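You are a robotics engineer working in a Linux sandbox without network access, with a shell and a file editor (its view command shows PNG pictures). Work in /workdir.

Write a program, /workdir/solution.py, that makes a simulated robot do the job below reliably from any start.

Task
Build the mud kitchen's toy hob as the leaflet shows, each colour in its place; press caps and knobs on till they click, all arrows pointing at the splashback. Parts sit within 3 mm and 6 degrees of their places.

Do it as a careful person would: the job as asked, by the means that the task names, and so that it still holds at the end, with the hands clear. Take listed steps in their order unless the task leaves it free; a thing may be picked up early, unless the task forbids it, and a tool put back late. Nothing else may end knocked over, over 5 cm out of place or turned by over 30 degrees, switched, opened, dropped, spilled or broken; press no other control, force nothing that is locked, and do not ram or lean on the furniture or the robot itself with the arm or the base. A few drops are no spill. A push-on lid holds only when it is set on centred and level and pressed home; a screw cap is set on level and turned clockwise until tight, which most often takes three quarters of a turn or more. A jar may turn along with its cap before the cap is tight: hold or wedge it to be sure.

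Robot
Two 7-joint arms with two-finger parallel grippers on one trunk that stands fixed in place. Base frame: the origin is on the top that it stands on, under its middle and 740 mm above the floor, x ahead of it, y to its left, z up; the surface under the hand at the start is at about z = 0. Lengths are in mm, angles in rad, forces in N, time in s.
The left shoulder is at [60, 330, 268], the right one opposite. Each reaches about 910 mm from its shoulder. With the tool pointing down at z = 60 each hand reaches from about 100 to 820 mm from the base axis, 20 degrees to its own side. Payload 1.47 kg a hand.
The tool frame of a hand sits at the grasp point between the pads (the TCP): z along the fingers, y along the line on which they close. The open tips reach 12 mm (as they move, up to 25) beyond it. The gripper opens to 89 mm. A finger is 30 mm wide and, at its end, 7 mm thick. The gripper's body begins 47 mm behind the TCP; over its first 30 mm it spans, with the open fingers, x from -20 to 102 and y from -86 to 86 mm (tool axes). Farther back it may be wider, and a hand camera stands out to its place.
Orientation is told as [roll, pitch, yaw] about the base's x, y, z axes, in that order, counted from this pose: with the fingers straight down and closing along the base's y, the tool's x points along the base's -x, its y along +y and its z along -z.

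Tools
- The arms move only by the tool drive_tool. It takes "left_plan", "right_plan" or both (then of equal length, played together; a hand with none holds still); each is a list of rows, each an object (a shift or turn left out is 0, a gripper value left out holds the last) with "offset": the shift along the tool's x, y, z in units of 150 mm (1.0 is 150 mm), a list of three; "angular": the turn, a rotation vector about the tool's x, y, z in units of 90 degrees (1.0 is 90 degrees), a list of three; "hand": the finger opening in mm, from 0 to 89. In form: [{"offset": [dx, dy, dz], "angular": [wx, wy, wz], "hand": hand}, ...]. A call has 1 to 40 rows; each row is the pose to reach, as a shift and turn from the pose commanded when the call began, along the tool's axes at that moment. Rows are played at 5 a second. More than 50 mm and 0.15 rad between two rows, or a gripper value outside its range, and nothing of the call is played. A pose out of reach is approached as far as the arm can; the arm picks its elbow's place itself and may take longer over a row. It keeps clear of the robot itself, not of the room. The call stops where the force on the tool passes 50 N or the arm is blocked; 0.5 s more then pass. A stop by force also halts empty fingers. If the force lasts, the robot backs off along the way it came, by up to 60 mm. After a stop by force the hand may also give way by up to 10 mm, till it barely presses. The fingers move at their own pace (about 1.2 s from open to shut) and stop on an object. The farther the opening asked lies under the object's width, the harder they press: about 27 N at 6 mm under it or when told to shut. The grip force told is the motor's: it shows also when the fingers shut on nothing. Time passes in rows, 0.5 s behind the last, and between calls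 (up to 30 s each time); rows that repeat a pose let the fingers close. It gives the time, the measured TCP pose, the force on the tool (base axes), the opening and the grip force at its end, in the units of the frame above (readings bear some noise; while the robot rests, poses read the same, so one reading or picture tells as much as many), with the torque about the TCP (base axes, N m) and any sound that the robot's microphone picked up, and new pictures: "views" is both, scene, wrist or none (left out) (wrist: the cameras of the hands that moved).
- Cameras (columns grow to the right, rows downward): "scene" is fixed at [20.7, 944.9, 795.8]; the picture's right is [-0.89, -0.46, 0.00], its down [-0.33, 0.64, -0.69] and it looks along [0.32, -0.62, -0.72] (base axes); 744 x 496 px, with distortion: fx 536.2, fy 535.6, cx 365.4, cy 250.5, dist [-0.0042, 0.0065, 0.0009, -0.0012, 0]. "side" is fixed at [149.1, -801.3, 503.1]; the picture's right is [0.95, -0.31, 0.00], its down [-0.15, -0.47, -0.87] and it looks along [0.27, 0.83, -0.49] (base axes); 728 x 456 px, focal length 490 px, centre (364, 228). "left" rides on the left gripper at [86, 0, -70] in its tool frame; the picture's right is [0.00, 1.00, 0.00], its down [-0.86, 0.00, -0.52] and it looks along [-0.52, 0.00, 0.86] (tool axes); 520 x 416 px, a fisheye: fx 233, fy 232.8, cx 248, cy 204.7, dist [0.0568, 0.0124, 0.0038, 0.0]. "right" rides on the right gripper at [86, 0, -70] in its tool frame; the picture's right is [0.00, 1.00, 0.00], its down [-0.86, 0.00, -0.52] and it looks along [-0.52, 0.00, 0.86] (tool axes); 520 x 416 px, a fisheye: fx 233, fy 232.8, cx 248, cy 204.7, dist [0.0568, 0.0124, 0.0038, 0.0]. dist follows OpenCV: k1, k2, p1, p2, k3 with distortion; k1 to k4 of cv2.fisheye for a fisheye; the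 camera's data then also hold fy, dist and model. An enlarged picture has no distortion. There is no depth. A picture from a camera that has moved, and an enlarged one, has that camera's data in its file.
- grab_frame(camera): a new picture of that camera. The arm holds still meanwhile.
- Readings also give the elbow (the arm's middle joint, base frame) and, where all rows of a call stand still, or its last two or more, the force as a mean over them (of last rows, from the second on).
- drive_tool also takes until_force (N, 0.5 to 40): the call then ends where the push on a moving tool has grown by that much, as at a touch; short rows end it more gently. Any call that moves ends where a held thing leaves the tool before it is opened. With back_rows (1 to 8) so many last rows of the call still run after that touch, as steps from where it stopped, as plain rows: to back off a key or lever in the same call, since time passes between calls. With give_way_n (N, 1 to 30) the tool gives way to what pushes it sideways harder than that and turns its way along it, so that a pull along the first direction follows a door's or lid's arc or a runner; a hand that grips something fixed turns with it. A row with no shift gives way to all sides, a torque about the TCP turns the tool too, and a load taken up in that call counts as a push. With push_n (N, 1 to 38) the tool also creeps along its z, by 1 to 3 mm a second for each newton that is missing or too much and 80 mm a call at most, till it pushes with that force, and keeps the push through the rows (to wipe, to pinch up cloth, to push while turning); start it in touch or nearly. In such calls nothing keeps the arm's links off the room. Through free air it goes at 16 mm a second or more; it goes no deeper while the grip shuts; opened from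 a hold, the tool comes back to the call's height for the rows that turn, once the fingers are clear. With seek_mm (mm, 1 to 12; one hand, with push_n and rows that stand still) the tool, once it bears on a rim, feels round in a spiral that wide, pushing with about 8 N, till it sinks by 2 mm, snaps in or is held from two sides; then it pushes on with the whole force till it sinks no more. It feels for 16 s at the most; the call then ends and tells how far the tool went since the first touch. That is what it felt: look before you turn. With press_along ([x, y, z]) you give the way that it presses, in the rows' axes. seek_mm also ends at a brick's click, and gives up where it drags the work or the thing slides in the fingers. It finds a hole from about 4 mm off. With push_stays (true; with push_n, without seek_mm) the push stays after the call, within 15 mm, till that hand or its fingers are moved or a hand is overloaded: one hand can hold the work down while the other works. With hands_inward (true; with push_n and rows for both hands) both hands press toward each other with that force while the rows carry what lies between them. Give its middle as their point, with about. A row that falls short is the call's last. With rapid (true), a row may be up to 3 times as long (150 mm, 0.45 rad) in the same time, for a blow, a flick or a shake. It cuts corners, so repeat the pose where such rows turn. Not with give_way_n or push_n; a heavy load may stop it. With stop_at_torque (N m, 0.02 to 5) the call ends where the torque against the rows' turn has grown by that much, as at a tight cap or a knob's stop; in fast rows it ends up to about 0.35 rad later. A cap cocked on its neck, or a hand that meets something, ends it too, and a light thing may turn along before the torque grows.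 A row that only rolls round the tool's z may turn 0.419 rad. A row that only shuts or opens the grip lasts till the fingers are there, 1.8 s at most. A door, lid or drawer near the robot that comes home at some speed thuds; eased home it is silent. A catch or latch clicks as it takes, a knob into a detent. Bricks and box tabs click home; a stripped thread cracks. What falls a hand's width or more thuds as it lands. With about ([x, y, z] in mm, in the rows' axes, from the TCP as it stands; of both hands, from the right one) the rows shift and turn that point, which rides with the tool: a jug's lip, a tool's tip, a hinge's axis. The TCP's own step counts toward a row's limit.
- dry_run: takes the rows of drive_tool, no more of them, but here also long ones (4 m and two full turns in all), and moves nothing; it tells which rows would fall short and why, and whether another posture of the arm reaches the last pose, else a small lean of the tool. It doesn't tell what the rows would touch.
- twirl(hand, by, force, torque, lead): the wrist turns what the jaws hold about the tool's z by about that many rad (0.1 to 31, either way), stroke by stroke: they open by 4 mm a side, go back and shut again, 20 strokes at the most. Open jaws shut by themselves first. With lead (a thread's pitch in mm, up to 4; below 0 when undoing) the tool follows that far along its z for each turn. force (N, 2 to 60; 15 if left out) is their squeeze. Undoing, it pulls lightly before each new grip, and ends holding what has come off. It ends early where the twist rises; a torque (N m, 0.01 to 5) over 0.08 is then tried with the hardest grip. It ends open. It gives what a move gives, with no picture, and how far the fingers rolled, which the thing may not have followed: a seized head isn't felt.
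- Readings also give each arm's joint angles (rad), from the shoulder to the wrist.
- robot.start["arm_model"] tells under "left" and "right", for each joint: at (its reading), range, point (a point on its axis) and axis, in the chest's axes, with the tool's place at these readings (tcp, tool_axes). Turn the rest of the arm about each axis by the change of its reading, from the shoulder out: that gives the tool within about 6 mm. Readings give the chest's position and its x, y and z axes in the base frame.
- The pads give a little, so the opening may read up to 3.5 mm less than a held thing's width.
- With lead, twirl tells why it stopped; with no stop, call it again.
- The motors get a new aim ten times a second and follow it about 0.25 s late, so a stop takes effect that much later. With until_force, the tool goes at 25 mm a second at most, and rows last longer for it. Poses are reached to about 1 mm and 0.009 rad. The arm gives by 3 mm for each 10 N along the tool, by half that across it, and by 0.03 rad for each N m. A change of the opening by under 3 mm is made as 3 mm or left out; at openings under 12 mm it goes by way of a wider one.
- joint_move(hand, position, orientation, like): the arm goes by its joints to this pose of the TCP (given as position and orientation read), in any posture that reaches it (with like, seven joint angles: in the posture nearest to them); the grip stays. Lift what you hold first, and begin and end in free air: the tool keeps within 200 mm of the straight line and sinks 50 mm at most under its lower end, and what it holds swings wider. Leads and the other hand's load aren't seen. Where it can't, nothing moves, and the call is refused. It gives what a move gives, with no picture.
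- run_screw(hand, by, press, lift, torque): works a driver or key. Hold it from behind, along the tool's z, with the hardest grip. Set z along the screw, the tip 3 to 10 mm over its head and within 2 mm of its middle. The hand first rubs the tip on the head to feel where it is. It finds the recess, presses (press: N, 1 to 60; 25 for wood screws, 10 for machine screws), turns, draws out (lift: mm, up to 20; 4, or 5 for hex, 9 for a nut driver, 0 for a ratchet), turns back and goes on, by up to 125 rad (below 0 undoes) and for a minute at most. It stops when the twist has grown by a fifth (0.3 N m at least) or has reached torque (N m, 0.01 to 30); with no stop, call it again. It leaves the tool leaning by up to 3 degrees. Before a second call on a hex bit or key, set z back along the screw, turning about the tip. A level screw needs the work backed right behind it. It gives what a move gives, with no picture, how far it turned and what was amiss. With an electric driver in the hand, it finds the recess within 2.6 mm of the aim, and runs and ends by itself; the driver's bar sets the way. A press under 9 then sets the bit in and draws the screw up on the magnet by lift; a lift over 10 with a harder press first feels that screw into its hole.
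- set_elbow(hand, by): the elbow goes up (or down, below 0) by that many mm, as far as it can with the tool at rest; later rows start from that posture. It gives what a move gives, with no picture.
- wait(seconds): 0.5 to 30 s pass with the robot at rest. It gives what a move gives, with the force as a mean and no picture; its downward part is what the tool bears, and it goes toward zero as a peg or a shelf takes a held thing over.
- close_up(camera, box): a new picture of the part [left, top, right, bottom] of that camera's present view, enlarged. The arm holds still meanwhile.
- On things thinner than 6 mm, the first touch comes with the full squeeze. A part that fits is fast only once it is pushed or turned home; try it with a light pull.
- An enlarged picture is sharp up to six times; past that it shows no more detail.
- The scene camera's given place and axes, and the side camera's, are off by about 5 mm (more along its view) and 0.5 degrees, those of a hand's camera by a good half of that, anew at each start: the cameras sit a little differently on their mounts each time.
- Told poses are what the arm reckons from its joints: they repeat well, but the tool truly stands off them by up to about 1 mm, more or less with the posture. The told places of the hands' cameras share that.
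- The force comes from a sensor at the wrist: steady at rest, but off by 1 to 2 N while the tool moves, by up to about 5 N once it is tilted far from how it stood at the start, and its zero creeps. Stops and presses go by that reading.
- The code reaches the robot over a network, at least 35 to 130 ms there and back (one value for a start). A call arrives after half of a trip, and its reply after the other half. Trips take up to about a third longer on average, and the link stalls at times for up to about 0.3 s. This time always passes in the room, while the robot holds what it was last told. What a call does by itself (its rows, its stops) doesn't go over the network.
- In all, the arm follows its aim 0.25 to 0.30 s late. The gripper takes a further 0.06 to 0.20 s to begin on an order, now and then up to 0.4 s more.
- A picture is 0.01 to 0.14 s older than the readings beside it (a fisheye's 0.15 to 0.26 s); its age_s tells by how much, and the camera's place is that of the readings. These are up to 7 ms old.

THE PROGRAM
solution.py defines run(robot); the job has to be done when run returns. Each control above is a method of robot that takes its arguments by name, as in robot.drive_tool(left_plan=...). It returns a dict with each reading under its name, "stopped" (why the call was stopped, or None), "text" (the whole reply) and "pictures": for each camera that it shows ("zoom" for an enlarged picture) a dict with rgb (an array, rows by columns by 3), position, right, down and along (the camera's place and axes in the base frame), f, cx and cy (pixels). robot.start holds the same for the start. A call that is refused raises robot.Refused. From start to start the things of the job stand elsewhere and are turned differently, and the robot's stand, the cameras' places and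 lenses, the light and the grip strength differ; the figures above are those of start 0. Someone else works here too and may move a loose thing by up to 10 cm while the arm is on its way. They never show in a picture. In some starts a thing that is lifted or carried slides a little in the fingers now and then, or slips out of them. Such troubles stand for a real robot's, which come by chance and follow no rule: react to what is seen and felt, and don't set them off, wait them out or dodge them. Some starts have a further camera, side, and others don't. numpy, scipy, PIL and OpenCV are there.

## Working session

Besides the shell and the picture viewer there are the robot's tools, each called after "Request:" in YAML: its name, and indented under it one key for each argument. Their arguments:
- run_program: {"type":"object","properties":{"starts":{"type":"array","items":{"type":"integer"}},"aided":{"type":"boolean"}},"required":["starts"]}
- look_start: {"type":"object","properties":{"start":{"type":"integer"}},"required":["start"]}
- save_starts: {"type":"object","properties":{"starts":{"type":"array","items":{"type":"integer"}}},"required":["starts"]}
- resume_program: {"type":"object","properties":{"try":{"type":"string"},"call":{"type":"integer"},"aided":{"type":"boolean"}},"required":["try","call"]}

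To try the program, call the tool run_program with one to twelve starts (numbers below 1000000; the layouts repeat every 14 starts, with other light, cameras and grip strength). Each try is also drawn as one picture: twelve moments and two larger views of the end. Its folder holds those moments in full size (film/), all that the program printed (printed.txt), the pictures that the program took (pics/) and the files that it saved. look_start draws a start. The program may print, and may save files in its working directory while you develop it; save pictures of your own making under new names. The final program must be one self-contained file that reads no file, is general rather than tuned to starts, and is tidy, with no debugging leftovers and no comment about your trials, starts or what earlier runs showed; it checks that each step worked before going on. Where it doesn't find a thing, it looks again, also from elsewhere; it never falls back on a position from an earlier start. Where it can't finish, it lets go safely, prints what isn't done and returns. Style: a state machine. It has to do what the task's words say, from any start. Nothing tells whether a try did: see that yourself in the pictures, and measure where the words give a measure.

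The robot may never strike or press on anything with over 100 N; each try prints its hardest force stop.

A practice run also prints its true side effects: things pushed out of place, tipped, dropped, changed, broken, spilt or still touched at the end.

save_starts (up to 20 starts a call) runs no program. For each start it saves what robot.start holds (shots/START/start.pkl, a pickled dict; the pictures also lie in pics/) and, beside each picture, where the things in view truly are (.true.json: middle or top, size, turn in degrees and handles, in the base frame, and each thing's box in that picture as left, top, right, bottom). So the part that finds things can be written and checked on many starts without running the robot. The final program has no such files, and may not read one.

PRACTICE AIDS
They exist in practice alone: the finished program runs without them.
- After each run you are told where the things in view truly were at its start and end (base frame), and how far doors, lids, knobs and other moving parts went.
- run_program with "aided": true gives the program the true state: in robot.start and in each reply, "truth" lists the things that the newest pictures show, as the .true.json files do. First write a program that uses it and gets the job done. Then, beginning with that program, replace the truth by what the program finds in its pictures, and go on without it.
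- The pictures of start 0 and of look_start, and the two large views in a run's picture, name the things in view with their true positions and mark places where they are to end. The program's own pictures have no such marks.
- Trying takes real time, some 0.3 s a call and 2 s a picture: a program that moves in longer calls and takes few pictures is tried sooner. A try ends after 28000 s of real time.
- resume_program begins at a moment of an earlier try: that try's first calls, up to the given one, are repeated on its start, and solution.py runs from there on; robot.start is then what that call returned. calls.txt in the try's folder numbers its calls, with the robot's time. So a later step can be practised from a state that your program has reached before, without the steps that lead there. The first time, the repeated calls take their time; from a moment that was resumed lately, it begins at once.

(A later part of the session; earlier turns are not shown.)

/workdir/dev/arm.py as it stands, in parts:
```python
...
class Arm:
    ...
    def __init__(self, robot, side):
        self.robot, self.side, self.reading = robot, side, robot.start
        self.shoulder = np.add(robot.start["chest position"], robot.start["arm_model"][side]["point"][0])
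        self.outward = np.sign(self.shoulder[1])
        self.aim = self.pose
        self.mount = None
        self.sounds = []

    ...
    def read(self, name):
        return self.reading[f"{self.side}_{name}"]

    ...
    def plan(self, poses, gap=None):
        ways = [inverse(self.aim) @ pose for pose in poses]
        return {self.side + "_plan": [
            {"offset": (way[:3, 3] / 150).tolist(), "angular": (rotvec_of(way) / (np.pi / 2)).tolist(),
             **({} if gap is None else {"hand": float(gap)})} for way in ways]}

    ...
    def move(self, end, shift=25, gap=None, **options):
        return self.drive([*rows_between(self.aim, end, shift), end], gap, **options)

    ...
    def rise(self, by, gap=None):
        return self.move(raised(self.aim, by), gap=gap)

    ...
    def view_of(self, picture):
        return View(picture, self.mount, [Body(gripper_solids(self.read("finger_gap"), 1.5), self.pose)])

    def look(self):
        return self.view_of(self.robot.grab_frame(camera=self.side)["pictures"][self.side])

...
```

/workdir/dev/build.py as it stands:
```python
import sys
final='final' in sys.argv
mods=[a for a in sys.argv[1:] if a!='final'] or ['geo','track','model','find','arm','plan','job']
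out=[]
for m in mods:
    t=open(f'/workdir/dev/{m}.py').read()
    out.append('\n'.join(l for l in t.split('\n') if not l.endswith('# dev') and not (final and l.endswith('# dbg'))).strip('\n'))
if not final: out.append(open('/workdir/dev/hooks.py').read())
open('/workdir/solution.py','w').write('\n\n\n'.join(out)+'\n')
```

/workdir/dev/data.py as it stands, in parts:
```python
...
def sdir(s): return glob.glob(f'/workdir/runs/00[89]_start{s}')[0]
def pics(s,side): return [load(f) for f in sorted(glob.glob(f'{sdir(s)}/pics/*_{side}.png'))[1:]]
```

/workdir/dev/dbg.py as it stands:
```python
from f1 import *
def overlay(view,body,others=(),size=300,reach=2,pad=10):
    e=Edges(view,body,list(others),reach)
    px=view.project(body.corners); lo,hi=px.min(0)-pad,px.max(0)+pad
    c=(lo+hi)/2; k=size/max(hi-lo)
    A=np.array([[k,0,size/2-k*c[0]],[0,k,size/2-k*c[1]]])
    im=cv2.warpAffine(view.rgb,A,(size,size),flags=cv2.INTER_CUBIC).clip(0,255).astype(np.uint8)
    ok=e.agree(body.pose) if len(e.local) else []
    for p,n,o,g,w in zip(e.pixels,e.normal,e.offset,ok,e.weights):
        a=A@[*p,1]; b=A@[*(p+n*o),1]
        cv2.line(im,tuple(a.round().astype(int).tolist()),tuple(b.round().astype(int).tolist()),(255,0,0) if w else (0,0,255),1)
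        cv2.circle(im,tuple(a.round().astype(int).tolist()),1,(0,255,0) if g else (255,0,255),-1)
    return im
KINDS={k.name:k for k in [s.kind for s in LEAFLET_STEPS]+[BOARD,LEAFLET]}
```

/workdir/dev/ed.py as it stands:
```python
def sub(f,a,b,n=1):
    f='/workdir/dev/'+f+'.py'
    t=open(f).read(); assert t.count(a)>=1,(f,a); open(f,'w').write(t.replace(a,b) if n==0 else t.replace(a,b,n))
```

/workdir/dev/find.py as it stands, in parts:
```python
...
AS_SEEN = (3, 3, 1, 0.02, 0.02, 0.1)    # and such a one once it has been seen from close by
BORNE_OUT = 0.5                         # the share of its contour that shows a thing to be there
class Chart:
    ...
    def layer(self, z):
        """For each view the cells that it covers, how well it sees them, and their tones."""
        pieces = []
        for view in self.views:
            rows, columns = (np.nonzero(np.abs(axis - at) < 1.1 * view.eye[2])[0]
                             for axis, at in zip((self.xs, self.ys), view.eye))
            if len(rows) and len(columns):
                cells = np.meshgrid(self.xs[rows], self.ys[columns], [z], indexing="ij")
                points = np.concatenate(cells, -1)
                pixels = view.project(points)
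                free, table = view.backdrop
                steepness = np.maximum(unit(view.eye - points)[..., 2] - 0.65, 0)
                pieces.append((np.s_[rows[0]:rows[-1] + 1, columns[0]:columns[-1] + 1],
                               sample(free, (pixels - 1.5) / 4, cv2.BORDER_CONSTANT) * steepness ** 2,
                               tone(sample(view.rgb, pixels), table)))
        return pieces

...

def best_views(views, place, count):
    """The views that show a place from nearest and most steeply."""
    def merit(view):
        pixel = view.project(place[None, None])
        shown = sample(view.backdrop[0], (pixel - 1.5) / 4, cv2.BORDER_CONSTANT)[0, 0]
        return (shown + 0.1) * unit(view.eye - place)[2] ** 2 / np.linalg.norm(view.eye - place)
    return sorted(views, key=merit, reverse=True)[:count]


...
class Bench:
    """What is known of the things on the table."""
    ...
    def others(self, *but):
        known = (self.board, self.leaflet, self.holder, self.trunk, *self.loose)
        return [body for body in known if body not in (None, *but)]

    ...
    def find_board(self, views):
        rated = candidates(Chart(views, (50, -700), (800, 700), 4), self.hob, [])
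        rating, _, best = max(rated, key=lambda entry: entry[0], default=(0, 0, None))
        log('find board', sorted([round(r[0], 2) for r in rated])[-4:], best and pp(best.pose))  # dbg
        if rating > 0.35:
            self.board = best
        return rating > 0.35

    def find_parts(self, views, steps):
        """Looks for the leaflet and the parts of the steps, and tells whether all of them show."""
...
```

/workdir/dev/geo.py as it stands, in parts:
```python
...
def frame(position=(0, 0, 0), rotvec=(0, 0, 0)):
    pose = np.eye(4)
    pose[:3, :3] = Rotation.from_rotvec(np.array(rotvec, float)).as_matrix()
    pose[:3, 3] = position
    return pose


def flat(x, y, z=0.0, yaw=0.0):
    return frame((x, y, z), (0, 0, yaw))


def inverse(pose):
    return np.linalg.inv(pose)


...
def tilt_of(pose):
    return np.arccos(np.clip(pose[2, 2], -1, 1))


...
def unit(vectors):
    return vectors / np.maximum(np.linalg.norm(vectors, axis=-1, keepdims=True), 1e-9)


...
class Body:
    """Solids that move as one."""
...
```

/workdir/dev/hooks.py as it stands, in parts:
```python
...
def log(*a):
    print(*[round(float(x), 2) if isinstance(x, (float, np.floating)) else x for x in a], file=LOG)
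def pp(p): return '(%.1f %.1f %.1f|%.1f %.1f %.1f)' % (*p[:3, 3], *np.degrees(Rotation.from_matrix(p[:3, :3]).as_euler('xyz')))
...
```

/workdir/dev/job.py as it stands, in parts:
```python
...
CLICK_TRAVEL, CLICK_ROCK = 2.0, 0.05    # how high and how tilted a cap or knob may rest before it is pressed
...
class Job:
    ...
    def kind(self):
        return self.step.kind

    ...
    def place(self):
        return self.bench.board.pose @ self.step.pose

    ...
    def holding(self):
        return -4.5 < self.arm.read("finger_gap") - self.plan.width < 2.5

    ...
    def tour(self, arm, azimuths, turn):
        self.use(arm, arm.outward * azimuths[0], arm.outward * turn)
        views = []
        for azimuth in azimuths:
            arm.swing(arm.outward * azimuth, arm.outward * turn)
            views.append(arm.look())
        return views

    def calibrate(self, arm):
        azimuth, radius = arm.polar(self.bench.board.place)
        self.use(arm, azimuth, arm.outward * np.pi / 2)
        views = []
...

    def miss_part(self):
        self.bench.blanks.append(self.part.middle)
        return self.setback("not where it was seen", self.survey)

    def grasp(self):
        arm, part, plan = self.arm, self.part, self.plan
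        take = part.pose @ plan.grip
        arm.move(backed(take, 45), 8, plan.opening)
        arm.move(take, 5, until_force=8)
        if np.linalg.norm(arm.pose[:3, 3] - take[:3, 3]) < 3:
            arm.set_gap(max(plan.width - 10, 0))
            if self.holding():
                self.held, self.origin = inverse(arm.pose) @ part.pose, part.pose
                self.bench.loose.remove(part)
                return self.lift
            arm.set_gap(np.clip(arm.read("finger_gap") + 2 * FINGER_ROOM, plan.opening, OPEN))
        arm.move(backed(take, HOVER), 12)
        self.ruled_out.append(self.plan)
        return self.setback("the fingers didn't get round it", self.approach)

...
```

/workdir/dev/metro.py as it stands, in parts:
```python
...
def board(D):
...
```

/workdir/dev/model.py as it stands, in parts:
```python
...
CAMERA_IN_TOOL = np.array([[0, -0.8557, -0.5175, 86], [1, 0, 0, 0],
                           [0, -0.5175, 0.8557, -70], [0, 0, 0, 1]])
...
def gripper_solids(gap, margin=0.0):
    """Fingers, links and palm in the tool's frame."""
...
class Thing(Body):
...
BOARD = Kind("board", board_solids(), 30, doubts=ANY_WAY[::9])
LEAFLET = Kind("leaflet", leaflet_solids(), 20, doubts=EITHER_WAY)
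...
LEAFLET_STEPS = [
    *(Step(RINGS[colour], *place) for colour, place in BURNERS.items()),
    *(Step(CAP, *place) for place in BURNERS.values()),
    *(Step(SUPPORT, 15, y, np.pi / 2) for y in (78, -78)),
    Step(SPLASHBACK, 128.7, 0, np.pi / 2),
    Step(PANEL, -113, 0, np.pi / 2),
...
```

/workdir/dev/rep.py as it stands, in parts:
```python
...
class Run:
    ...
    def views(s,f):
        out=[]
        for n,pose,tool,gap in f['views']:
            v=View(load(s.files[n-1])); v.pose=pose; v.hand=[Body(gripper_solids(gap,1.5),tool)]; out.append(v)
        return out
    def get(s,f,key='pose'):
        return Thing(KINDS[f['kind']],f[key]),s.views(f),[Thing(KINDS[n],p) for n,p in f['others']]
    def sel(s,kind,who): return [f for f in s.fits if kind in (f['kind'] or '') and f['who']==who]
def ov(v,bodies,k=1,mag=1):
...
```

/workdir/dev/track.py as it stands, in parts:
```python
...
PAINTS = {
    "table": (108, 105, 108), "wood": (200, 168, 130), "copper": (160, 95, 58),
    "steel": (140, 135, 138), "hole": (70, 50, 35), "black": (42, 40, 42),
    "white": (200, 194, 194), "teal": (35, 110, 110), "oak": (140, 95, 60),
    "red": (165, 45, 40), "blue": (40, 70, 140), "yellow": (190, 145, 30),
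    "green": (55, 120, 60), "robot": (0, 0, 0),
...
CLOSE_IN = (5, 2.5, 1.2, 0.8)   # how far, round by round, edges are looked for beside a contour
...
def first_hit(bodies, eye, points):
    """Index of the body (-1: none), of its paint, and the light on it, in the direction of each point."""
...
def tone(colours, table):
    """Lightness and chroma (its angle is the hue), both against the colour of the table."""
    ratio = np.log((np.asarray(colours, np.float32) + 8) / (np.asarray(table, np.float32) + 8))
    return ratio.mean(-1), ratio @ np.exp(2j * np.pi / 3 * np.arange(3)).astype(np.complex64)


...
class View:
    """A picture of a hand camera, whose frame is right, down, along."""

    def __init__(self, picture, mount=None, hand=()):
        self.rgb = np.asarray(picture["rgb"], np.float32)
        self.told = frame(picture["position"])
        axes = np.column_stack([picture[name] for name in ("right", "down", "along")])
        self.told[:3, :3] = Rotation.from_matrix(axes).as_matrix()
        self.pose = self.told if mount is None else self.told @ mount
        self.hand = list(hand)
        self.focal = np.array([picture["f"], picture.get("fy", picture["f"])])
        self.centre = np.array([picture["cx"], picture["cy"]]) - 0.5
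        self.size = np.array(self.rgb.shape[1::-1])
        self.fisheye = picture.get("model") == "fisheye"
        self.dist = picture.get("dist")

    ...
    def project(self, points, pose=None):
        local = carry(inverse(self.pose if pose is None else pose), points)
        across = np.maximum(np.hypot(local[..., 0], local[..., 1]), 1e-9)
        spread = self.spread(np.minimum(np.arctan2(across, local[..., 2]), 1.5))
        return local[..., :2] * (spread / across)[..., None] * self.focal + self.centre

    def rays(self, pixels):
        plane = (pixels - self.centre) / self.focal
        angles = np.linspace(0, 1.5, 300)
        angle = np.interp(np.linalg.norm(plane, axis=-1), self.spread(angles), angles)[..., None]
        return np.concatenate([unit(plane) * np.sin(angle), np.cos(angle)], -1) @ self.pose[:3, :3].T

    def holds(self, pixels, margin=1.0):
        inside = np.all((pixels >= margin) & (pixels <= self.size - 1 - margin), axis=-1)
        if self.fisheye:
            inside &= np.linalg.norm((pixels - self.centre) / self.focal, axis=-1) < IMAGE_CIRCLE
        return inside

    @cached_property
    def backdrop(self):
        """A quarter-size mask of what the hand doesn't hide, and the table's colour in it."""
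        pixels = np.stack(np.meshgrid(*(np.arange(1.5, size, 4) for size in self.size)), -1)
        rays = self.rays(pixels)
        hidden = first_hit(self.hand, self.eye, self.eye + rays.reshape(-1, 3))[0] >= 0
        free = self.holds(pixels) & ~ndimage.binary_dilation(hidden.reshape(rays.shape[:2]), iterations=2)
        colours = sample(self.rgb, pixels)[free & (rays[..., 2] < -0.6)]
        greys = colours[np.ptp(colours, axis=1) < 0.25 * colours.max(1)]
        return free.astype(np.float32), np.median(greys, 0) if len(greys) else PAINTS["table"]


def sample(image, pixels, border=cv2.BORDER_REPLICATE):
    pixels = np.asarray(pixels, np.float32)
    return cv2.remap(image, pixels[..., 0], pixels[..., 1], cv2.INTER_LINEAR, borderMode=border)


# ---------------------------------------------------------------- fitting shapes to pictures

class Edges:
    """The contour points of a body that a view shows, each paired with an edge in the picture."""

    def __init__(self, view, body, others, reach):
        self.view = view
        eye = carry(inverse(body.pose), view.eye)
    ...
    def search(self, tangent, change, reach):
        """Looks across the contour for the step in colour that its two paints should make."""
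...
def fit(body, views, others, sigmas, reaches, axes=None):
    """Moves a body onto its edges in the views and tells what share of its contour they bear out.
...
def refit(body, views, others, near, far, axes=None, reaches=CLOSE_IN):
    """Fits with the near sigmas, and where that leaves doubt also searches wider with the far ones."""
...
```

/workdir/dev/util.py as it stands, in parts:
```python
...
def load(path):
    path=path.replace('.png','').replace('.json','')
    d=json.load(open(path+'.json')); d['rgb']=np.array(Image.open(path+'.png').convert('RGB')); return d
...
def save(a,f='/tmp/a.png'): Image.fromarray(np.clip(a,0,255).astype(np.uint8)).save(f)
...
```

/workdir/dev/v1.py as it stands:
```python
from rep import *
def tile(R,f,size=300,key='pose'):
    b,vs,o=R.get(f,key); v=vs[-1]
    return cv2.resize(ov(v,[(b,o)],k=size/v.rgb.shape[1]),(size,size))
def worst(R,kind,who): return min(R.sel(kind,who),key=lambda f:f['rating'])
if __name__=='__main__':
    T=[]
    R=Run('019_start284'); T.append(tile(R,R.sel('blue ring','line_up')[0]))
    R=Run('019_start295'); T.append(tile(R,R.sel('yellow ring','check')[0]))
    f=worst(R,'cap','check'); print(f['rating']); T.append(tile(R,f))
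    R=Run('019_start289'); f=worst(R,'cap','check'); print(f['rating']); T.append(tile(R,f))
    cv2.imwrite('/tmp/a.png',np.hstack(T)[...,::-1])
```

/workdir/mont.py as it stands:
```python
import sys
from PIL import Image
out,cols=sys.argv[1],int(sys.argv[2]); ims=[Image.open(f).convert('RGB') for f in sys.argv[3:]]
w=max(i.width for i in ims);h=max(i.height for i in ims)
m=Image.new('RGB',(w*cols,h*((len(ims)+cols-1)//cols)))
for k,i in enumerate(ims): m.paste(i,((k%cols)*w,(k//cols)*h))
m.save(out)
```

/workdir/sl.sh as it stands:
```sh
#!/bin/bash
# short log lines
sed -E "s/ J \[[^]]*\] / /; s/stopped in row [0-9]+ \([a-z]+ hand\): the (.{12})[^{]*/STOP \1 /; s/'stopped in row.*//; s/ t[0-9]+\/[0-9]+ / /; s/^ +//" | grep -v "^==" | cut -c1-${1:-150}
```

```bash
cd /workdir/dev && python3 - <<'E'
from ed import sub
t=open('track.py').read()
a=t.index('    @cached_property\n    def backdrop'); b=t.index('def sample(')
t=t[:a]+'''    @cached_property
    def grid(self):
        return np.stack(np.meshgrid(*(np.arange(1.5, size, 4) for size in self.size)), -1)

    @cached_property
    def free(self):
        """On the grid, what the hand doesn't hide."""
        hidden = first_hit(self.hand, self.eye, self.eye + self.rays(self.grid).reshape(-1, 3))[0] >= 0
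        return self.holds(self.grid) & ~ndimage.binary_dilation(hidden.reshape(self.grid.shape[:2]), iterations=2)

    def shows(self, pixels):
        """From 0 to 1 for a grid of pixels, whether they lie in the picture and off the hand."""
        return sample(self.free.astype(np.float32), (pixels - 1.5) / 4, cv2.BORDER_CONSTANT)

    @cached_property
    def backdrop(self):
        """The table's colour as this picture is exposed."""
        colours = sample(self.rgb, self.grid)[self.free & (self.rays(self.grid)[..., 2] < -0.6)]
        lightness, chroma = tone(colours, self.table)
        alike = colours[(np.abs(chroma) < 0.15) & (np.abs(lightness) < 0.6)]
        return np.median(alike, 0) if len(alike) > 50 else self.table


'''+t[b:]
t=t.replace('def __init__(self, picture, mount=None, hand=()):','def __init__(self, picture, mount=None, hand=(), table=PAINTS["table"]):')
t=t.replace('        self.hand = list(hand)\n','        self.hand, self.table = list(hand), table\n')
open('track.py','w').write(t)
sub('find','''                free, table = view.backdrop
''','')
sub('find','''sample(free, (pixels - 1.5) / 4, cv2.BORDER_CONSTANT) * steepness ** 2,
                               tone(sample(view.rgb, pixels), table)))''','''view.shows(pixels) * steepness ** 2, tone(sample(view.rgb, pixels), view.backdrop)))''')
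sub('find','''        pixel = view.project(place[None, None])
        shown = sample(view.backdrop[0], (pixel - 1.5) / 4, cv2.BORDER_CONSTANT)[0, 0]
''','''        shown = view.shows(view.project(place[None, None]))[0, 0]
''')
sub('find','''def best_views(''','''def table_colour(views):
    """The colour that these views give the table, taken from the strip in front of the arms' columns."""
    strip = np.concatenate(np.meshgrid(np.arange(100, 200, 8), np.arange(-330, 330, 8), [0]), -1)
    colours = np.concatenate([sample(view.rgb, pixels)[(view.shows(pixels) > 0.9) & steep] for view in views
                              for pixels, steep in [(view.project(strip), unit(view.eye - strip)[..., 2] > 0.6)]])
    return np.median(colours, 0) if len(colours) else views[0].table


def best_views(''')
sub('arm','''        self.mount = None
''','''        self.mount = None                   # how its camera sits off its told place
        self.table = PAINTS["table"]        # the colour that its camera gives the table
''')
sub('arm','''        return View(picture, self.mount, [Body(gripper_solids(self.read("finger_gap"), 1.5), self.pose)])''','''        hand = Body(gripper_solids(self.read("finger_gap"), 1.5), self.pose)
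        return View(picture, self.mount, [hand], self.table)''')
sub('job','''            views.append(arm.look())
        return views
''','''            views.append(arm.look())
        arm.table = table_colour(views)
        for view in views:
            view.table = arm.table
        return views
''')
E
grep -n backdrop *.py | cut -c1-100; cat > f3.py <<'E'
# survey offline on the first tours of recorded runs
from rep import *
def mk(f):
    v=View(load(f)); v.hand=[Body(gripper_solids(89,1.5),v.told@inverse(CAMERA_IN_TOOL))]; return v
def tours(d,grade=None):
    V=[]
    for side in ('left','right'):
        fs=sorted(glob.glob(d+f'/pics/*_{side}.png'),key=lambda f:int(os.path.basename(f).split('_')[0]))
        fs=[f for f in fs if not os.path.basename(f).startswith('000')]
        W=[v for v in map(mk,fs[:6])]
        if grade:
            for v in W: v.rgb=grade(side,v.rgb).astype(np.float32)
        t=table_colour(W)
        for v in W: v.table=t
        V+=W
    return V
def survey(V):
    B=Bench([np.array([60,330,268.]),np.array([60,-330,268.])])
    if not B.find_board(V): return 'NO BOARD'
    B.find_parts(V,LEAFLET_STEPS); c=Counter(s.kind.name for s in LEAFLET_STEPS); c.subtract(p.kind.name for p in B.loose)
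    return '%d %s %s min %.2f'%(len(B.loose),'' if B.leaflet else 'NO LEAFLET',[k for k,n in c.items() if n],min(p.q for p in B.loose))
if __name__=='__main__':
    for n in sys.argv[1:]:
        for d in sorted(glob.glob(f'/workdir/runs/{n}*')): print(d[-3:],survey(tours(d)))
E
python3 f3.py 028 027 2>&1 | grep -E "^[0-9]{3} |Error|line"
```

```text
find.py:30:                               view.shows(pixels) * steepness ** 2, tone(sample(view.rgb,
track.py:110:    def backdrop(self):
  File "/workdir/dev/f3.py", line 24, in <module>
  File "/workdir/dev/f3.py", line 19, in survey
  File "/workdir/dev/find.py", line 193, in find_board
NameError: name 'log' is not defined
```

```bash
cd /workdir/dev && sed -i 's/^from rep import \*/from rep import *\nimport find; find.log=lambda *a:0; find.pp=lambda p:""/' f3.py && time python3 f3.py 028 027 2>&1 | tail -12
```

```text
284 17  ['cap', 'splashback', 'knob'] min 0.52
287 15  ['pan support', 'blue collar', 'yellow collar', 'knob'] min 0.53
304 19  ['knob'] min 0.54
305 20  [] min 0.53
306 19  ['splashback'] min 0.53
307 20  [] min 0.57
300 18  ['pan support', 'knob'] min 0.53
302 20  [] min 0.51
308 18  ['green ring', 'cap'] min 0.58
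311 20  [] min 0.51
real	1m34.923s
user	1m36.423s
sys	0m0.536s
```

```bash
cd /workdir/dev && python3 - <<'E'
t=open('f3.py').read()
t=t.replace("        t=table_colour(W)\n","""        import re
        m=re.search(r'mount %s \\((.*?)\\)'%side,open(d+'/log.txt').read())
        if m:
            a=[float(x) for x in m.group(1).replace('|',' ').split()]; M=frame(a[:3],np.radians(a[3:]))
            for v in W: v.pose=v.told@M
        t=table_colour(W)
""")
open('f3.py','w').write(t)
E
python3 f3.py 028 027 2>&1 | tail -12; cd ..; for d in runs/028* runs/027*; do echo -n "${d: -3}:$(sed '/^== clear_corner/q' $d/log.txt | grep -c 'find board') "; done
```

```text
284 20  [] min 0.70
287 20  [] min 0.70
304 19  ['knob'] min 0.54
305 20  [] min 0.70
306 20  [] min 0.64
307 20  [] min 0.67
300 20  [] min 0.69
302 20  [] min 0.74
308 20  [] min 0.68
311 20  [] min 0.75
284:1 287:1 304:3 305:1 306:1 307:1 300:1 302:1 308:1 311:1 
```

```bash
cd /workdir && for d in runs/028_start30[567]; do grep -E "^(board|#####)" $d/log.txt | awk '/^#####/{printf "| %s", substr($2,1,2) " "} /^board/{printf "%d ", $2*100}'; echo; done;  for s in 284 287 305 306 307; do grep -E "^(#####|touch|check)" runs/028_start$s/log.txt | awk '/^##### knob \(/{k=1;printf "| "} k&&/^touch/{printf "t%s,%s,%s ",$2,$3,substr($4,1,3)}'; echo; done
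```

```text
| re 96 94 96 | bl 98 98 97 | ye 98 99 92 | gr 93 91 94 | ca 91 92 92 92 | ca 96 96 96 96 | ca 96 96 91 90 | ca 96 92 95 96 | pa 96 91 93 | pa 93 83 94 | sp 89 89 89 | kn 92 92 88 | re 94 93 86 | bl 92 90 84 | ye 92 89 84 | gr 90 89 77 | kn 93 91 91 93 | kn 93 93 84 84 | kn 89 89 62 59 | kn 89 88 63 64 
| re 94 93 96 | bl 97 98 97 | ye 98 98 92 | gr 94 92 94 | ca 84 88 87 87 | ca 93 94 94 93 | ca 93 95 90 92 | ca 97 93 93 93 | pa 91 91 89 | pa 87 89 83 | sp 94 91 91 | kn 93 85 87 | re 82 79 78 | bl 90 88 85 | ye 87 85 83 | gr 88 88 68 | kn 87 86 81 81 | kn 88 89 82 82 | kn 89 89 62 61 | kn 88 87 65 87 
| re 96 95 97 | bl 97 97 94 | ye 97 98 93 | gr 91 88 94 | ca 88 88 86 87 | ca 95 96 93 91 | ca 94 94 88 91 | ca 96 93 93 93 | pa 96 92 90 | pa | pa 79 | pa | pa 86 89 90 | sp 94 90 91 | kn 92 88 87 | re 86 86 89 | bl | bl 83 80 81 | ye | ye | ye 89 87 85 | gr 89 85 88 | kn 91 91 64 68 | kn 89 89 60 61 | kn 87 86 61 61 | kn 94 94 74 70 
| t(-0.0,-0.2,9.2 t(-0.6,-0.0,7.5 | t(0.2,0.5,9.8 t(-0.7,-0.0,8.8 t(-1.3,-0.1,1.3 | t(-0.4,0.0,7.9 t(0.5,0.4,9.5 t(-0.7,0.1,1.0 | t(-0.1,-0.1,8.1 t(-0.1,0.3,0.9 
| t(0.2,-0.0,1.1 | | t(0.3,0.2,1.2 | t(0.2,-0.0,1.6 | t(0.4,-0.2,1.3 
| t(-0.5,-0.1,1.0 | t(-0.2,0.2,8.1 t(-0.1,0.4,0.9 | t(-0.2,-0.4,8.8 t(-0.2,-0.3,8.6 t(-0.6,0.2,0.8 | t(-0.2,0.2,8.3 t(-0.3,0.1,1.3 
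| t(0.9,0.2,9.1 t(0.5,-0.0,8.5 t(0.1,-1.5,1.4 | t(-0.3,0.2,1.2 | t(-0.3,-0.5,1.1 | t(0.3,-0.0,8.4 t(-0.0,-0.3,8.0 t(0.6,-1.4,-0. 
| t(-0.5,-0.1,8.3 t(-0.2,-0.3,1.2 | t(-0.2,-0.4,8.7 t(-0.2,-0.1,8.5 t(-1.6,-0.2,-0. | t(-0.0,-0.4,8.9 t(-0.5,-0.2,8.3 t(-1.3,0.9,-0. | t(-0.3,-0.0,1.4 
```

```bash
cd /workdir && sed -n 528,668p runs/028_start284/log.txt | ./sl.sh 120 | grep -E "^(touch|in hand|!!!|look|plan|board|check)|seek|until_force': [58]} .*STOP" | sed -E "s/drive . n[0-9]+ //; s/\{'until_force': (.)\}/u\1/; s/STOP.*//; s/\{'push_n.*4\}/SEEK/; s/stopped.*//"
```

```text
look 0.97 (337.4 -444.1 6.0|0.0 0.0 0.0) (1.5 -0.0 0.0|0.0 0.0 -0.0)
board 0.92 (333.5 -9.4 -0.7|0.1 0.2 0.7)
in hand 0.91 (-0.0 -0.2 -1.2|0.0 0.1 0.1)
board 0.87 (333.5 -9.3 -0.6|0.1 0.2 0.6)
#395 u5 [462.4, -7.2, 92.2] F [-0.2, 0.9, 0.3] g 12.0 25.6 
touch (0.4 -0.1 7.0|0.1 0.1 0.0)
#397 u8 [462.7, -5.7, 92.1] F [-0.6, 0.0, 0.2] g 12.0 25.5 
touch (1.9 -0.4 6.9|0.1 0.1 0.0)
#399 u8 [462.9, -9.2, 92.1] F [-0.5, -0.3, -0.2] g 12.0 26.1 
touch (-1.7 -0.6 6.9|0.1 0.2 0.0)
#400 SEEK [458.6, -12.9, 91.8] F [-3.9, 1.5, 1.6] g 12.0 26.4 
#401 u5 [458.8, -13.2, 91.8] F [-3.0, 0.3, 2.5] g 12.0 25.7 
touch (-4.7 3.0 6.6|-0.4 -0.6 0.8)
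!!!! it doesn't go down
board 0.91 (329.8 -8.1 -0.8|0.1 0.2 1.5)
in hand 0.93 (-0.0 -0.1 -0.1|0.0 3.1 0.1)
board 0.88 (329.8 -8.2 -0.5|0.1 0.1 1.5)
!!!! it isn't level over its place
board 0.91 (329.7 -8.0 -0.4|0.1 0.2 1.5)
in hand 0.9 (0.0 -0.1 1.0|0.0 0.7 0.0)
board 0.88 (329.7 -8.0 -0.5|0.1 0.2 1.5)
#414 u5 [458.1, -8.7, 95.8] F [-0.6, 0.8, 0.7] g 12.0 25.7 
touch (0.0 0.0 11.7|-0.2 0.1 0.3)
#416 u8 [458.1, -6.8, 95.7] F [-0.7, 0.3, 1.0] g 12.0 25.7 
touch (2.1 -0.0 11.6|-0.2 -0.1 0.4)
#418 u8 [458.5, -10.9, 95.8] F [-1.6, -0.4, 0.2] g 12.0 25.9 
touch (-1.9 -0.3 11.7|-0.2 -0.1 0.3)
#419 SEEK [455.2, -10.8, 94.2] F [-3.0, 0.3, 3.4] g 12.4 26.1  {'the right tool went s
#420 u5 [455.1, -11.1, 94.2] F [-1.4, 1.7, 0.6] g 12.0 25.9 
touch (-2.0 3.7 10.1|0.2 -0.2 2.0)
!!!! it doesn't go down
board 0.91 (325.9 -11.0 -0.9|0.1 0.2 4.0)
in hand 0.94 (-0.7 -0.2 -2.4|0.0 4.1 0.0)
board 0.88 (325.9 -11.0 -0.8|0.1 0.2 4.0)
!!!! it isn't level over its place
board 0.92 (325.7 -10.6 -0.7|0.1 0.2 4.1)
in hand 0.94 (-0.0 0.1 0.3|-0.0 -0.0 0.1)
board 0.87 (325.7 -10.8 -0.8|0.1 0.3 4.0)
#433 u5 [454.4, -9.6, 100.5] F [-0.8, -0.2, 0.1] g 12.0 25.4 
touch (0.0 0.0 15.0|0.0 0.5 -0.5)
#435 u8 [454.2, -7.7, 99.9] F [-1.0, 0.4, -0.7] g 12.0 26.3 
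touch (1.9 0.0 14.4|-0.0 0.5 -0.5)
#437 u8 [455.1, -11.2, 100.8] F [-0.9, 0.6, 0.3] g 12.0 26.0 
touch (-0.9 -0.9 15.4|-0.2 -0.2 -0.9)
#438 SEEK [454.4, -8.1, 93.3] F [-0.8, 0.6, 1.0] g 12.0 25.6 
#439 u5 [454.3, -8.2, 93.3] F [-0.8, 0.0, 0.3] g 12.0 26.0 
touch (-2.2 -0.9 7.5|-0.8 3.6 -0.1)
!!!! it doesn't go down
#442 u5 [329.7, -443.8, 72.1] F [-0.5, -0.5, -1.1] g 12.0 25.8 
plan right lean -0.16 turns 22.45 54.23 1.13 0
look 0.97 (333.3 -443.5 6.4|0.1 -0.5 -0.1) (-4.9 0.4 1.1|-0.1 -0.4 -0.2)
!!!! it lies otherwise than it was seen
plan right lean -0.55 turns 22.53 54.23 1.14 0
look 0.97 (331.6 -443.5 6.8|0.1 -1.0 -0.1) (-1.7 -0.0 0.4|-0.0 -0.5 0.0)
board 0.91 (325.9 -11.1 -1.0|0.0 0.2 4.0)
in hand 0.9 (-0.1 0.3 -1.1|-0.0 1.6 -0.1)
board 0.88 (325.9 -11.1 -0.7|0.0 0.1 4.0)
#462 u5 [454.8, -3.9, 86.5] F [-0.7, 0.0, 0.7] g 12.0 23.8 
touch (-0.2 -0.2 1.1|-0.0 0.4 0.0)
```

```bash
cd /workdir/dev && python3 - <<'E'
from ed import sub
sub('model','shuffles=(2, -4)','shuffles=(7, -14, 7)')
sub('job','''                arm.move(flat(*shift * self.target[:2, 0], 1.5) @ arm.aim, 2)
''','''                arm.rise(1.5)
                if shift:
                    arm.move(flat(*shift * self.target[:2, 0]) @ arm.aim, 1.2, until_force=3)
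''')
sub('job','''        nudge = flat(0, 0, 0, (0, 0.008, -0.008)[self.misfits % 3])
        home = self.target @ nudge @ self.plan.spin''','''        home = self.target @ self.plan.spin''')
sub('job','''        seen = Thing(bench.hob, bench.board.pose)
        rating = refit(seen, views, bench.others(bench.board),
                       (10, 10, 1.5, 0.004, 0.004, 0.05), (20, 20, 1.5, 0.004, 0.004, 0.1))
        log('board', rating, pp(seen.pose))  # dbg
        if rating < BORNE_OUT:
            return None
''','''        hob, others = Thing(bench.hob, bench.board.pose), bench.others(bench.board)
        rating = refit(hob, [view for view in views if view.fisheye], others,
                       (10, 10, 1.5, 0.004, 0.004, 0.05), (20, 20, 1.5, 0.004, 0.004, 0.1))
        if rating < BORNE_OUT:
            log('board', rating, pp(hob.pose))  # dbg
            return None
        seen, mounted = Thing(BOARD, hob.pose), Body(hob.solids[len(BOARD.solids):], hob.pose)
        fit(seen, views, [mounted, *others], (1, 1, 1, 0.003, 0.003, 0.005), CLOSE_IN[2:])
        log('board', rating, pp(seen.pose), (seen.place - hob.place)[:2])  # dbg
''')
E
cat > /tmp/q.py <<'E'
import sys; sys.path.insert(0,'/workdir/dev')
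from v1 import *
T=[]
for n in ('028_start287','028_start306'):
    R=Run(n); F=R.sel('cap','check'); f=max(F,key=lambda f:tilt_of(f['pose'])); b,vs,o=R.get(f); print([round(np.degrees(tilt_of(f['pose'])),1) for f in F])
    T+=[cv2.resize(ov(v,[(b,o)],k=380/v.rgb.shape[0]),(380,380)) for v in vs[1::2]]
cv2.imwrite('/tmp/a.png',np.hstack(T)[...,::-1])
E
python3 /tmp/q.py
```

```text
[np.float64(0.8), np.float64(5.5), np.float64(1.4), np.float64(0.9), np.float64(1.0), np.float64(2.0), np.float64(1.4), np.float64(1.0)]
[np.float64(0.8), np.float64(1.7), np.float64(1.5), np.float64(0.5), np.float64(0.5), np.float64(0.1), np.float64(5.1), np.float64(1.4)]
```

View /tmp/a.png

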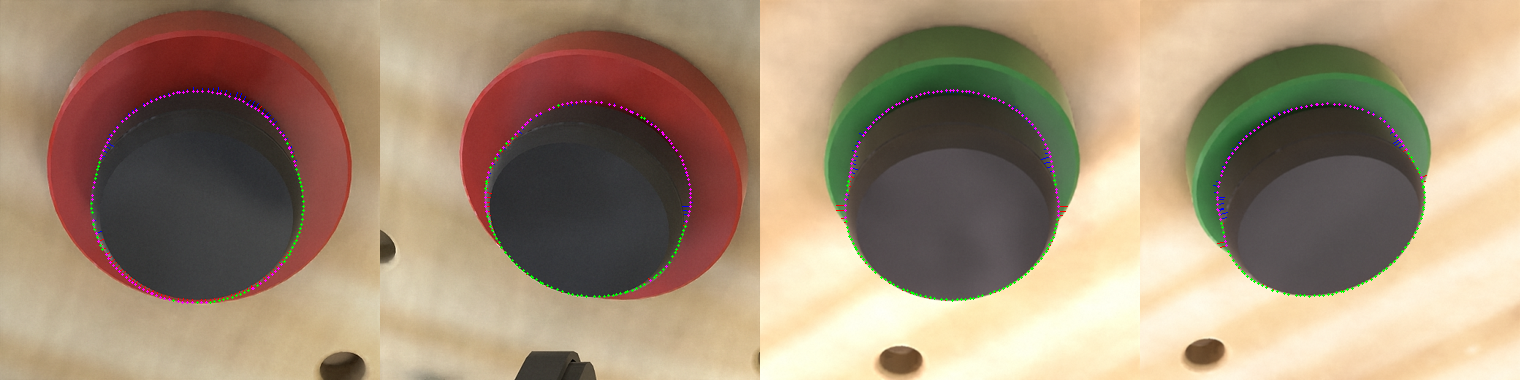

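```bash
cd /workdir/dev && python3 - <<'E'
from ed import sub
sub('job','''        proud, tilt = off[2, 3], tilt_of(off)
        if kind.clicks and not self.presses:
            proud, tilt = proud - CLICK_TRAVEL, tilt - CLICK_ROCK
''','''        proud, tilt = off[2, 3] - CLICK_TRAVEL / 2 * kind.clicks, tilt_of(off) - CLICK_ROCK * kind.clicks
''')
sub('job','''CLICK_TRAVEL, CLICK_ROCK = 2.0, 0.05    # how high and how tilted a cap or knob may rest before it is pressed
''','''CLICK_TRAVEL, CLICK_ROCK = 2.0, 0.04    # how high and how tilted a cap or knob may rest on its catch
''')
E
cd .. && sed -n 465,690p runs/028_start307/log.txt | grep -E "^(#####|touch|in hand|!!!|look|plan|make|spot|check|pan support)|held thing" | ./sl.sh 130
```

```text
##### pan support (438.1 -110.9 0.0|0.0 0.0 93.9)
plan left lean -0.0 turns -36.74 -64.89 1.19 0
look 0.95 (438.1 -111.2 0.0|0.0 0.0 93.9) (-0.3 0.1 0.0|0.0 0.0 0.1)
#347 drive l n15  [438.5, -111.2, 149.2] F [0.4, 0.0, 1.2] g 0.0 22.5 STOP held thing l {
!!!! it slipped out of the fingers
pan support (436.1 -110.1 0.0|0.0 0.0 94.6) 0.91
##### pan support (436.1 -110.1 0.0|0.0 0.0 94.6)
make out [(0.99, 0, 0), (0.84, 0, -1)]
plan right lean -0.0 turns 64.37 34.02 1.27 0
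look 0.98 (436.4 -110.6 -0.5|-0.0 0.1 94.7) (-0.1 -0.2 -0.5|-0.0 0.1 0.1)
in hand 0.15 (3.5 -2.7 -0.0|0.2 -0.5 -0.3)
!!!! it doesn't show in the fingers
plan right lean 0.19 turns 64.49 33.97 1.29 0
look 0.14 (440.1 -110.8 -3.0|-3.9 0.2 94.9) (0.1 -3.8 -2.5|-3.8 -0.0 0.2)
!!!! not where it was seen
pan support (483.9 -132.3 0.0|0.0 0.0 94.7) 0.82
##### pan support (483.9 -132.3 0.0|0.0 0.0 94.7)
make out [(0.96, 0, 0), (0.81, 0, -1)]
plan right lean -0.0 turns 69.68 34.06 1.27 0
look 0.96 (484.0 -131.6 -0.5|-0.0 -0.1 94.8) (0.1 -0.1 -0.5|-0.0 -0.1 0.0)
#453 drive r n16  [484.1, -130.2, 150.0] F [0.1, -0.4, 0.6] g 0.0 23.2 STOP held thing l {
!!!! it slipped out of the fingers
pan support (477.8 -106.5 0.0|0.0 0.0 108.2) 0.93
##### pan support (477.8 -106.5 0.0|0.0 0.0 108.2)
make out [(0.98, 0, 0), (0.83, 0, -1)]
plan right lean -0.0 turns 80.16 34.02 1.29 0
look 0.98 (478.7 -107.2 0.0|0.0 0.0 108.1) (0.1 -0.0 0.0|0.0 0.0 -0.0)
in hand 0.96 (0.0 -0.2 -4.0|-0.2 -0.3 0.1)
touch (-0.3 0.0 -0.5|0.1 0.1 -0.4)
```

```bash
cd /workdir && sed -n 524,556p runs/028_start307/log.txt | ./sl.sh 110 | grep "^#" | head -14; cat > /tmp/q.py <<'E'
import sys; sys.path.insert(0,'/workdir/dev')
from v1 import *
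R=Run('028_start307'); F=R.sel('support','line_up'); f=F[1]; b,vs,o=R.get(f,'before'); n=f['views'][0][0]
T=[cv2.imread(R.files[n-2])[...,::-1], ov(vs[0],[(b,o)])]
cv2.imwrite('/tmp/a.png',np.hstack(T)[...,::-1])
E
python3 /tmp/q.py
```

```text
#385 dry every row is in reach
#386 drive r n11  [436.5, -109.6, 132.3] F [-0.5, 0.5, 0.4] g 59.9 0.1  
#388 drive r n5  [436.0, -110.0, 101.8] F [-0.1, 0.2, 0.7] g 21.8 0.0  
#389 drive r n10 {'until_force': 8} [435.8, -110.6, 56.6] F [0.0, 0.0, 0.9] g 21.8 0.1  
#390 drive r n1  [436.1, -110.5, 56.9] F [0.2, 0.0, 0.4] g 8.1 28.0  
#391 drive r n6  [436.4, -109.8, 77.2] F [-0.2, 0.0, -0.5] g 8.1 28.0  
#392 drive r n15  [391.4, 216.6, 148.7] F [-0.1, -0.2, -0.1] g 8.1 27.8  
#394 drive r n7  [400.5, 171.7, 144.9] F [0.0, 0.5, -0.2] g 8.1 28.5  
#395 drive r n10 {'until_force': 8} [401.5, 171.5, 103.3] F [0.3, -0.7, 3.2] g 8.1 27.5  
#397 drive r n13  [435.6, -110.5, 148.6] F [-0.1, -0.3, -0.1] g 8.1 28.2  
#398 drive r n34 {'until_force': 5} [435.9, -111.0, 56.9] F [-0.4, -0.7, 1.4] g 8.1 28.1 STOP force on the {
#399 drive r n1  [436.0, -111.0, 56.9] F [0.2, -0.2, 0.5] g 21.5 0.0  
#400 drive r n4  [436.1, -111.0, 81.9] F [-0.3, -0.1, 0.2] g 21.5 0.1  
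#401 drive r n3  [436.0, -110.9, 122.2] F [-0.3, -0.5, 0.2] g 59.6 0.0  
```

View /tmp/a.png

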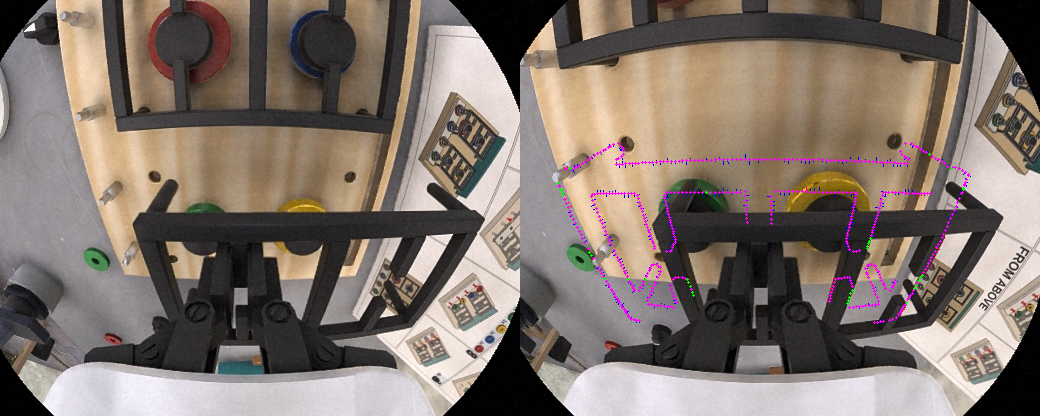

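```bash
cd /workdir/dev && python3 - <<'E'
from ed import sub
sub('job','''            if self.holding():
                self.held, self.origin''','''            if self.holding() and (part.extent < 50 or self.shows_unmoved(part)):
                self.held, self.origin''')
sub('job','''    def miss_part(self):''','''    def shows_unmoved(self, part):
        rating = fit(Body(part.solids, part.pose), [self.arm.look()], self.bench.others(part), AS_SEEN, CLOSE_IN)
        log('gripped', rating)  # dbg
        return rating > BORNE_OUT

    def miss_part(self):''')
E
ls ../shots | wc -l
```

```text
28
```

Request:
save_starts:
  starts: [400,401,402,403,404,405,406,407,408,409,410,411,412,413,414,415,416,417,418,419]

```text
shots/400: start.pkl, pics/000_scene.true.json, pics/000_right.true.json, pics/000_left.true.json, pics/000_side.true.json
shots/401: start.pkl, pics/000_scene.true.json, pics/000_right.true.json, pics/000_left.true.json, pics/000_side.true.json
shots/402: start.pkl, pics/000_scene.true.json, pics/000_right.true.json, pics/000_left.true.json, pics/000_side.true.json
shots/403: start.pkl, pics/000_scene.true.json, pics/000_right.true.json, pics/000_left.true.json, pics/000_side.true.json
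shots/404: start.pkl, pics/000_scene.true.json, pics/000_right.true.json, pics/000_left.true.json, pics/000_side.true.json
shots/405: start.pkl, pics/000_scene.true.json, pics/000_right.true.json, pics/000_left.true.json, pics/000_side.true.json
shots/406: start.pkl, pics/000_scene.true.json, pics/000_right.true.json, pics/000_left.true.json, pics/000_side.true.json
shots/407: start.pkl, pics/000_scene.true.json, pics/000_right.true.json, pics/000_left.true.json, pics/000_side.true.json
shots/408: start.pkl, pics/000_scene.true.json, pics/000_right.true.json, pics/000_left.true.json, pics/000_side.true.json
shots/409: start.pkl, pics/000_scene.true.json, pics/000_right.true.json, pics/000_left.true.json, pics/000_side.true.json
shots/410: start.pkl, pics/000_scene.true.json, pics/000_right.true.json, pics/000_left.true.json, pics/000_side.true.json
shots/411: start.pkl, pics/000_scene.true.json, pics/000_right.true.json, pics/000_left.true.json, pics/000_side.true.json
shots/412: start.pkl, pics/000_scene.true.json, pics/000_right.true.json, pics/000_left.true.json, pics/000_side.true.json
shots/413: start.pkl, pics/000_scene.true.json, pics/000_right.true.json, pics/000_left.true.json, pics/000_side.true.json
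shots/414: start.pkl, pics/000_scene.true.json, pics/000_right.true.json, pics/000_left.true.json, pics/000_side.true.json
shots/415: start.pkl, pics/000_scene.true.json, pics/000_right.true.json, pics/000_left.true.json, pics/000_side.true.json
shots/416: start.pkl, pics/000_scene.true.json, pics/000_right.true.json, pics/000_left.true.json, pics/000_side.true.json
shots/417: start.pkl, pics/000_scene.true.json, pics/000_right.true.json, pics/000_left.true.json, pics/000_side.true.json
shots/418: start.pkl, pics/000_scene.true.json, pics/000_right.true.json, pics/000_left.true.json, pics/000_side.true.json
shots/419: start.pkl, pics/000_scene.true.json, pics/000_right.true.json, pics/000_left.true.json, pics/000_side.true.json
```

Request:
save_starts:
  starts: [420,421,422,423,424,425,426,427,428,429,430,431,432,433,434,435,436,437,438,439]

```text
shots/420: start.pkl, pics/000_scene.true.json, pics/000_right.true.json, pics/000_left.true.json, pics/000_side.true.json
shots/421: start.pkl, pics/000_scene.true.json, pics/000_right.true.json, pics/000_left.true.json, pics/000_side.true.json
shots/422: start.pkl, pics/000_scene.true.json, pics/000_right.true.json, pics/000_left.true.json, pics/000_side.true.json
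shots/423: start.pkl, pics/000_scene.true.json, pics/000_right.true.json, pics/000_left.true.json, pics/000_side.true.json
shots/424: start.pkl, pics/000_scene.true.json, pics/000_right.true.json, pics/000_left.true.json, pics/000_side.true.json
shots/425: start.pkl, pics/000_scene.true.json, pics/000_right.true.json, pics/000_left.true.json, pics/000_side.true.json
shots/426: start.pkl, pics/000_scene.true.json, pics/000_right.true.json, pics/000_left.true.json, pics/000_side.true.json
shots/427: start.pkl, pics/000_scene.true.json, pics/000_right.true.json, pics/000_left.true.json, pics/000_side.true.json
shots/428: start.pkl, pics/000_scene.true.json, pics/000_right.true.json, pics/000_left.true.json, pics/000_side.true.json
shots/429: start.pkl, pics/000_scene.true.json, pics/000_right.true.json, pics/000_left.true.json, pics/000_side.true.json
shots/430: start.pkl, pics/000_scene.true.json, pics/000_right.true.json, pics/000_left.true.json, pics/000_side.true.json
shots/431: start.pkl, pics/000_scene.true.json, pics/000_right.true.json, pics/000_left.true.json, pics/000_side.true.json
shots/432: start.pkl, pics/000_scene.true.json, pics/000_right.true.json, pics/000_left.true.json, pics/000_side.true.json
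shots/433: start.pkl, pics/000_scene.true.json, pics/000_right.true.json, pics/000_left.true.json, pics/000_side.true.json
shots/434: start.pkl, pics/000_scene.true.json, pics/000_right.true.json, pics/000_left.true.json, pics/000_side.true.json
shots/435: start.pkl, pics/000_scene.true.json, pics/000_right.true.json, pics/000_left.true.json, pics/000_side.true.json
shots/436: start.pkl, pics/000_scene.true.json, pics/000_right.true.json, pics/000_left.true.json, pics/000_side.true.json
shots/437: start.pkl, pics/000_scene.true.json, pics/000_right.true.json, pics/000_left.true.json, pics/000_side.true.json
shots/438: start.pkl, pics/000_scene.true.json, pics/000_right.true.json, pics/000_left.true.json, pics/000_side.true.json
shots/439: start.pkl, pics/000_scene.true.json, pics/000_right.true.json, pics/000_left.true.json, pics/000_side.true.json
```

```bash
cd /workdir/dev && cat > f4.py <<'E'
from f3 import *
import find
rows=[]
for d in sorted(glob.glob('/workdir/shots/*'),key=lambda d:int(d.split('/')[-1])):
    n=int(d.split('/')[-1])
    if n<int(sys.argv[1]): continue
    for side in ('left','right'):
        v=mk(f'{d}/pics/000_{side}.png'); t=table_colour([v]); L,c=tone(t,(110,110,110)); g=v.rgb.mean(2)
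        noise=np.median(np.abs(cv2.Laplacian(g,cv2.CV_32F))[100:250,100:400]); 
        gr=np.hypot(*np.gradient(cv2.GaussianBlur(g,(0,0),.6))); gb=np.hypot(*np.gradient(cv2.GaussianBlur(g,(0,0),2)))
        rows.append((n,side[0],float(L),float(abs(c)),float(np.degrees(np.angle(c))),float(noise),float(np.percentile(gr,99.5)/np.percentile(gb,99.5)),float((v.rgb.max(2)>=254).mean())))
for k,name in ((2,'light'),(3,'cast'),(5,'noise'),(6,'sharp'),(7,'clip')):
    S=sorted(rows,key=lambda r:r[k]); f=lambda r:'%d%s(L%d) %.2f%s'%(r[0],r[1],r[0]%14,r[k],'@%d'%r[4] if k==3 else '')
    print(name,'med %.2f'%S[len(S)//2][k],'low',[f(r) for r in S[:3]] if k in(2,6) else '','high',[f(r) for r in S[-(6 if k==3 else 3):]])
E
python3 f4.py 0
```

```text
light med 0.01 low ['423r(L3) -0.62', '409l(L3) -0.31', '1l(L1) -0.11'] high ['421r(L1) 0.30', '422l(L2) 0.30', '427r(L7) 0.32']
cast med 0.03 low  high ['402l(L10) 0.12@29', '8l(L8) 0.12@-145', '404l(L12) 0.13@26', '402r(L10) 0.17@22', '6r(L6) 0.33@-154', '421r(L1) 0.40@34']
noise med 3.67 low  high ['439r(L5) 5.67', '10l(L10) 6.00', '425r(L5) 6.00']
sharp med 2.01 low ['13l(L13) 1.58', '413l(L7) 1.62', '422r(L2) 1.64'] high ['428r(L8) 2.39', '433l(L13) 2.40', '1005l(L11) 2.40']
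clip med 0.00 low  high ['1004l(L10) 0.06', '401l(L9) 0.07', '429l(L9) 0.15']
```

```bash
cd /workdir && S=shots; python3 mont.py /tmp/a.png 4 $S/423/pics/000_right.png $S/409/pics/000_left.png $S/421/pics/000_right.png $S/6/pics/000_right.png $S/429/pics/000_left.png $S/402/pics/000_right.png $S/413/pics/000_left.png $S/425/pics/000_right.png && python3 -c "
from PIL import Image; i=Image.open('/tmp/a.png'); i.resize((i.width*6//10,i.height*6//10)).save('/tmp/a.png')"
```

```text
(no output)
```

View /tmp/a.png

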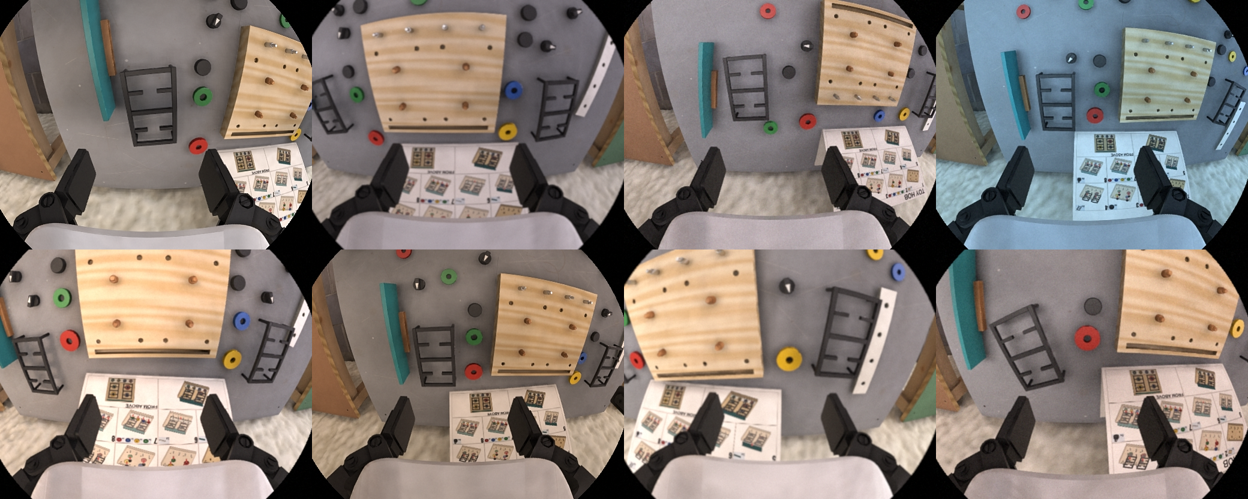

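```bash
cd /workdir && python3 dev/build.py && python3 -c "import ast;ast.parse(open('solution.py').read())"
```

```text
(no output)
```

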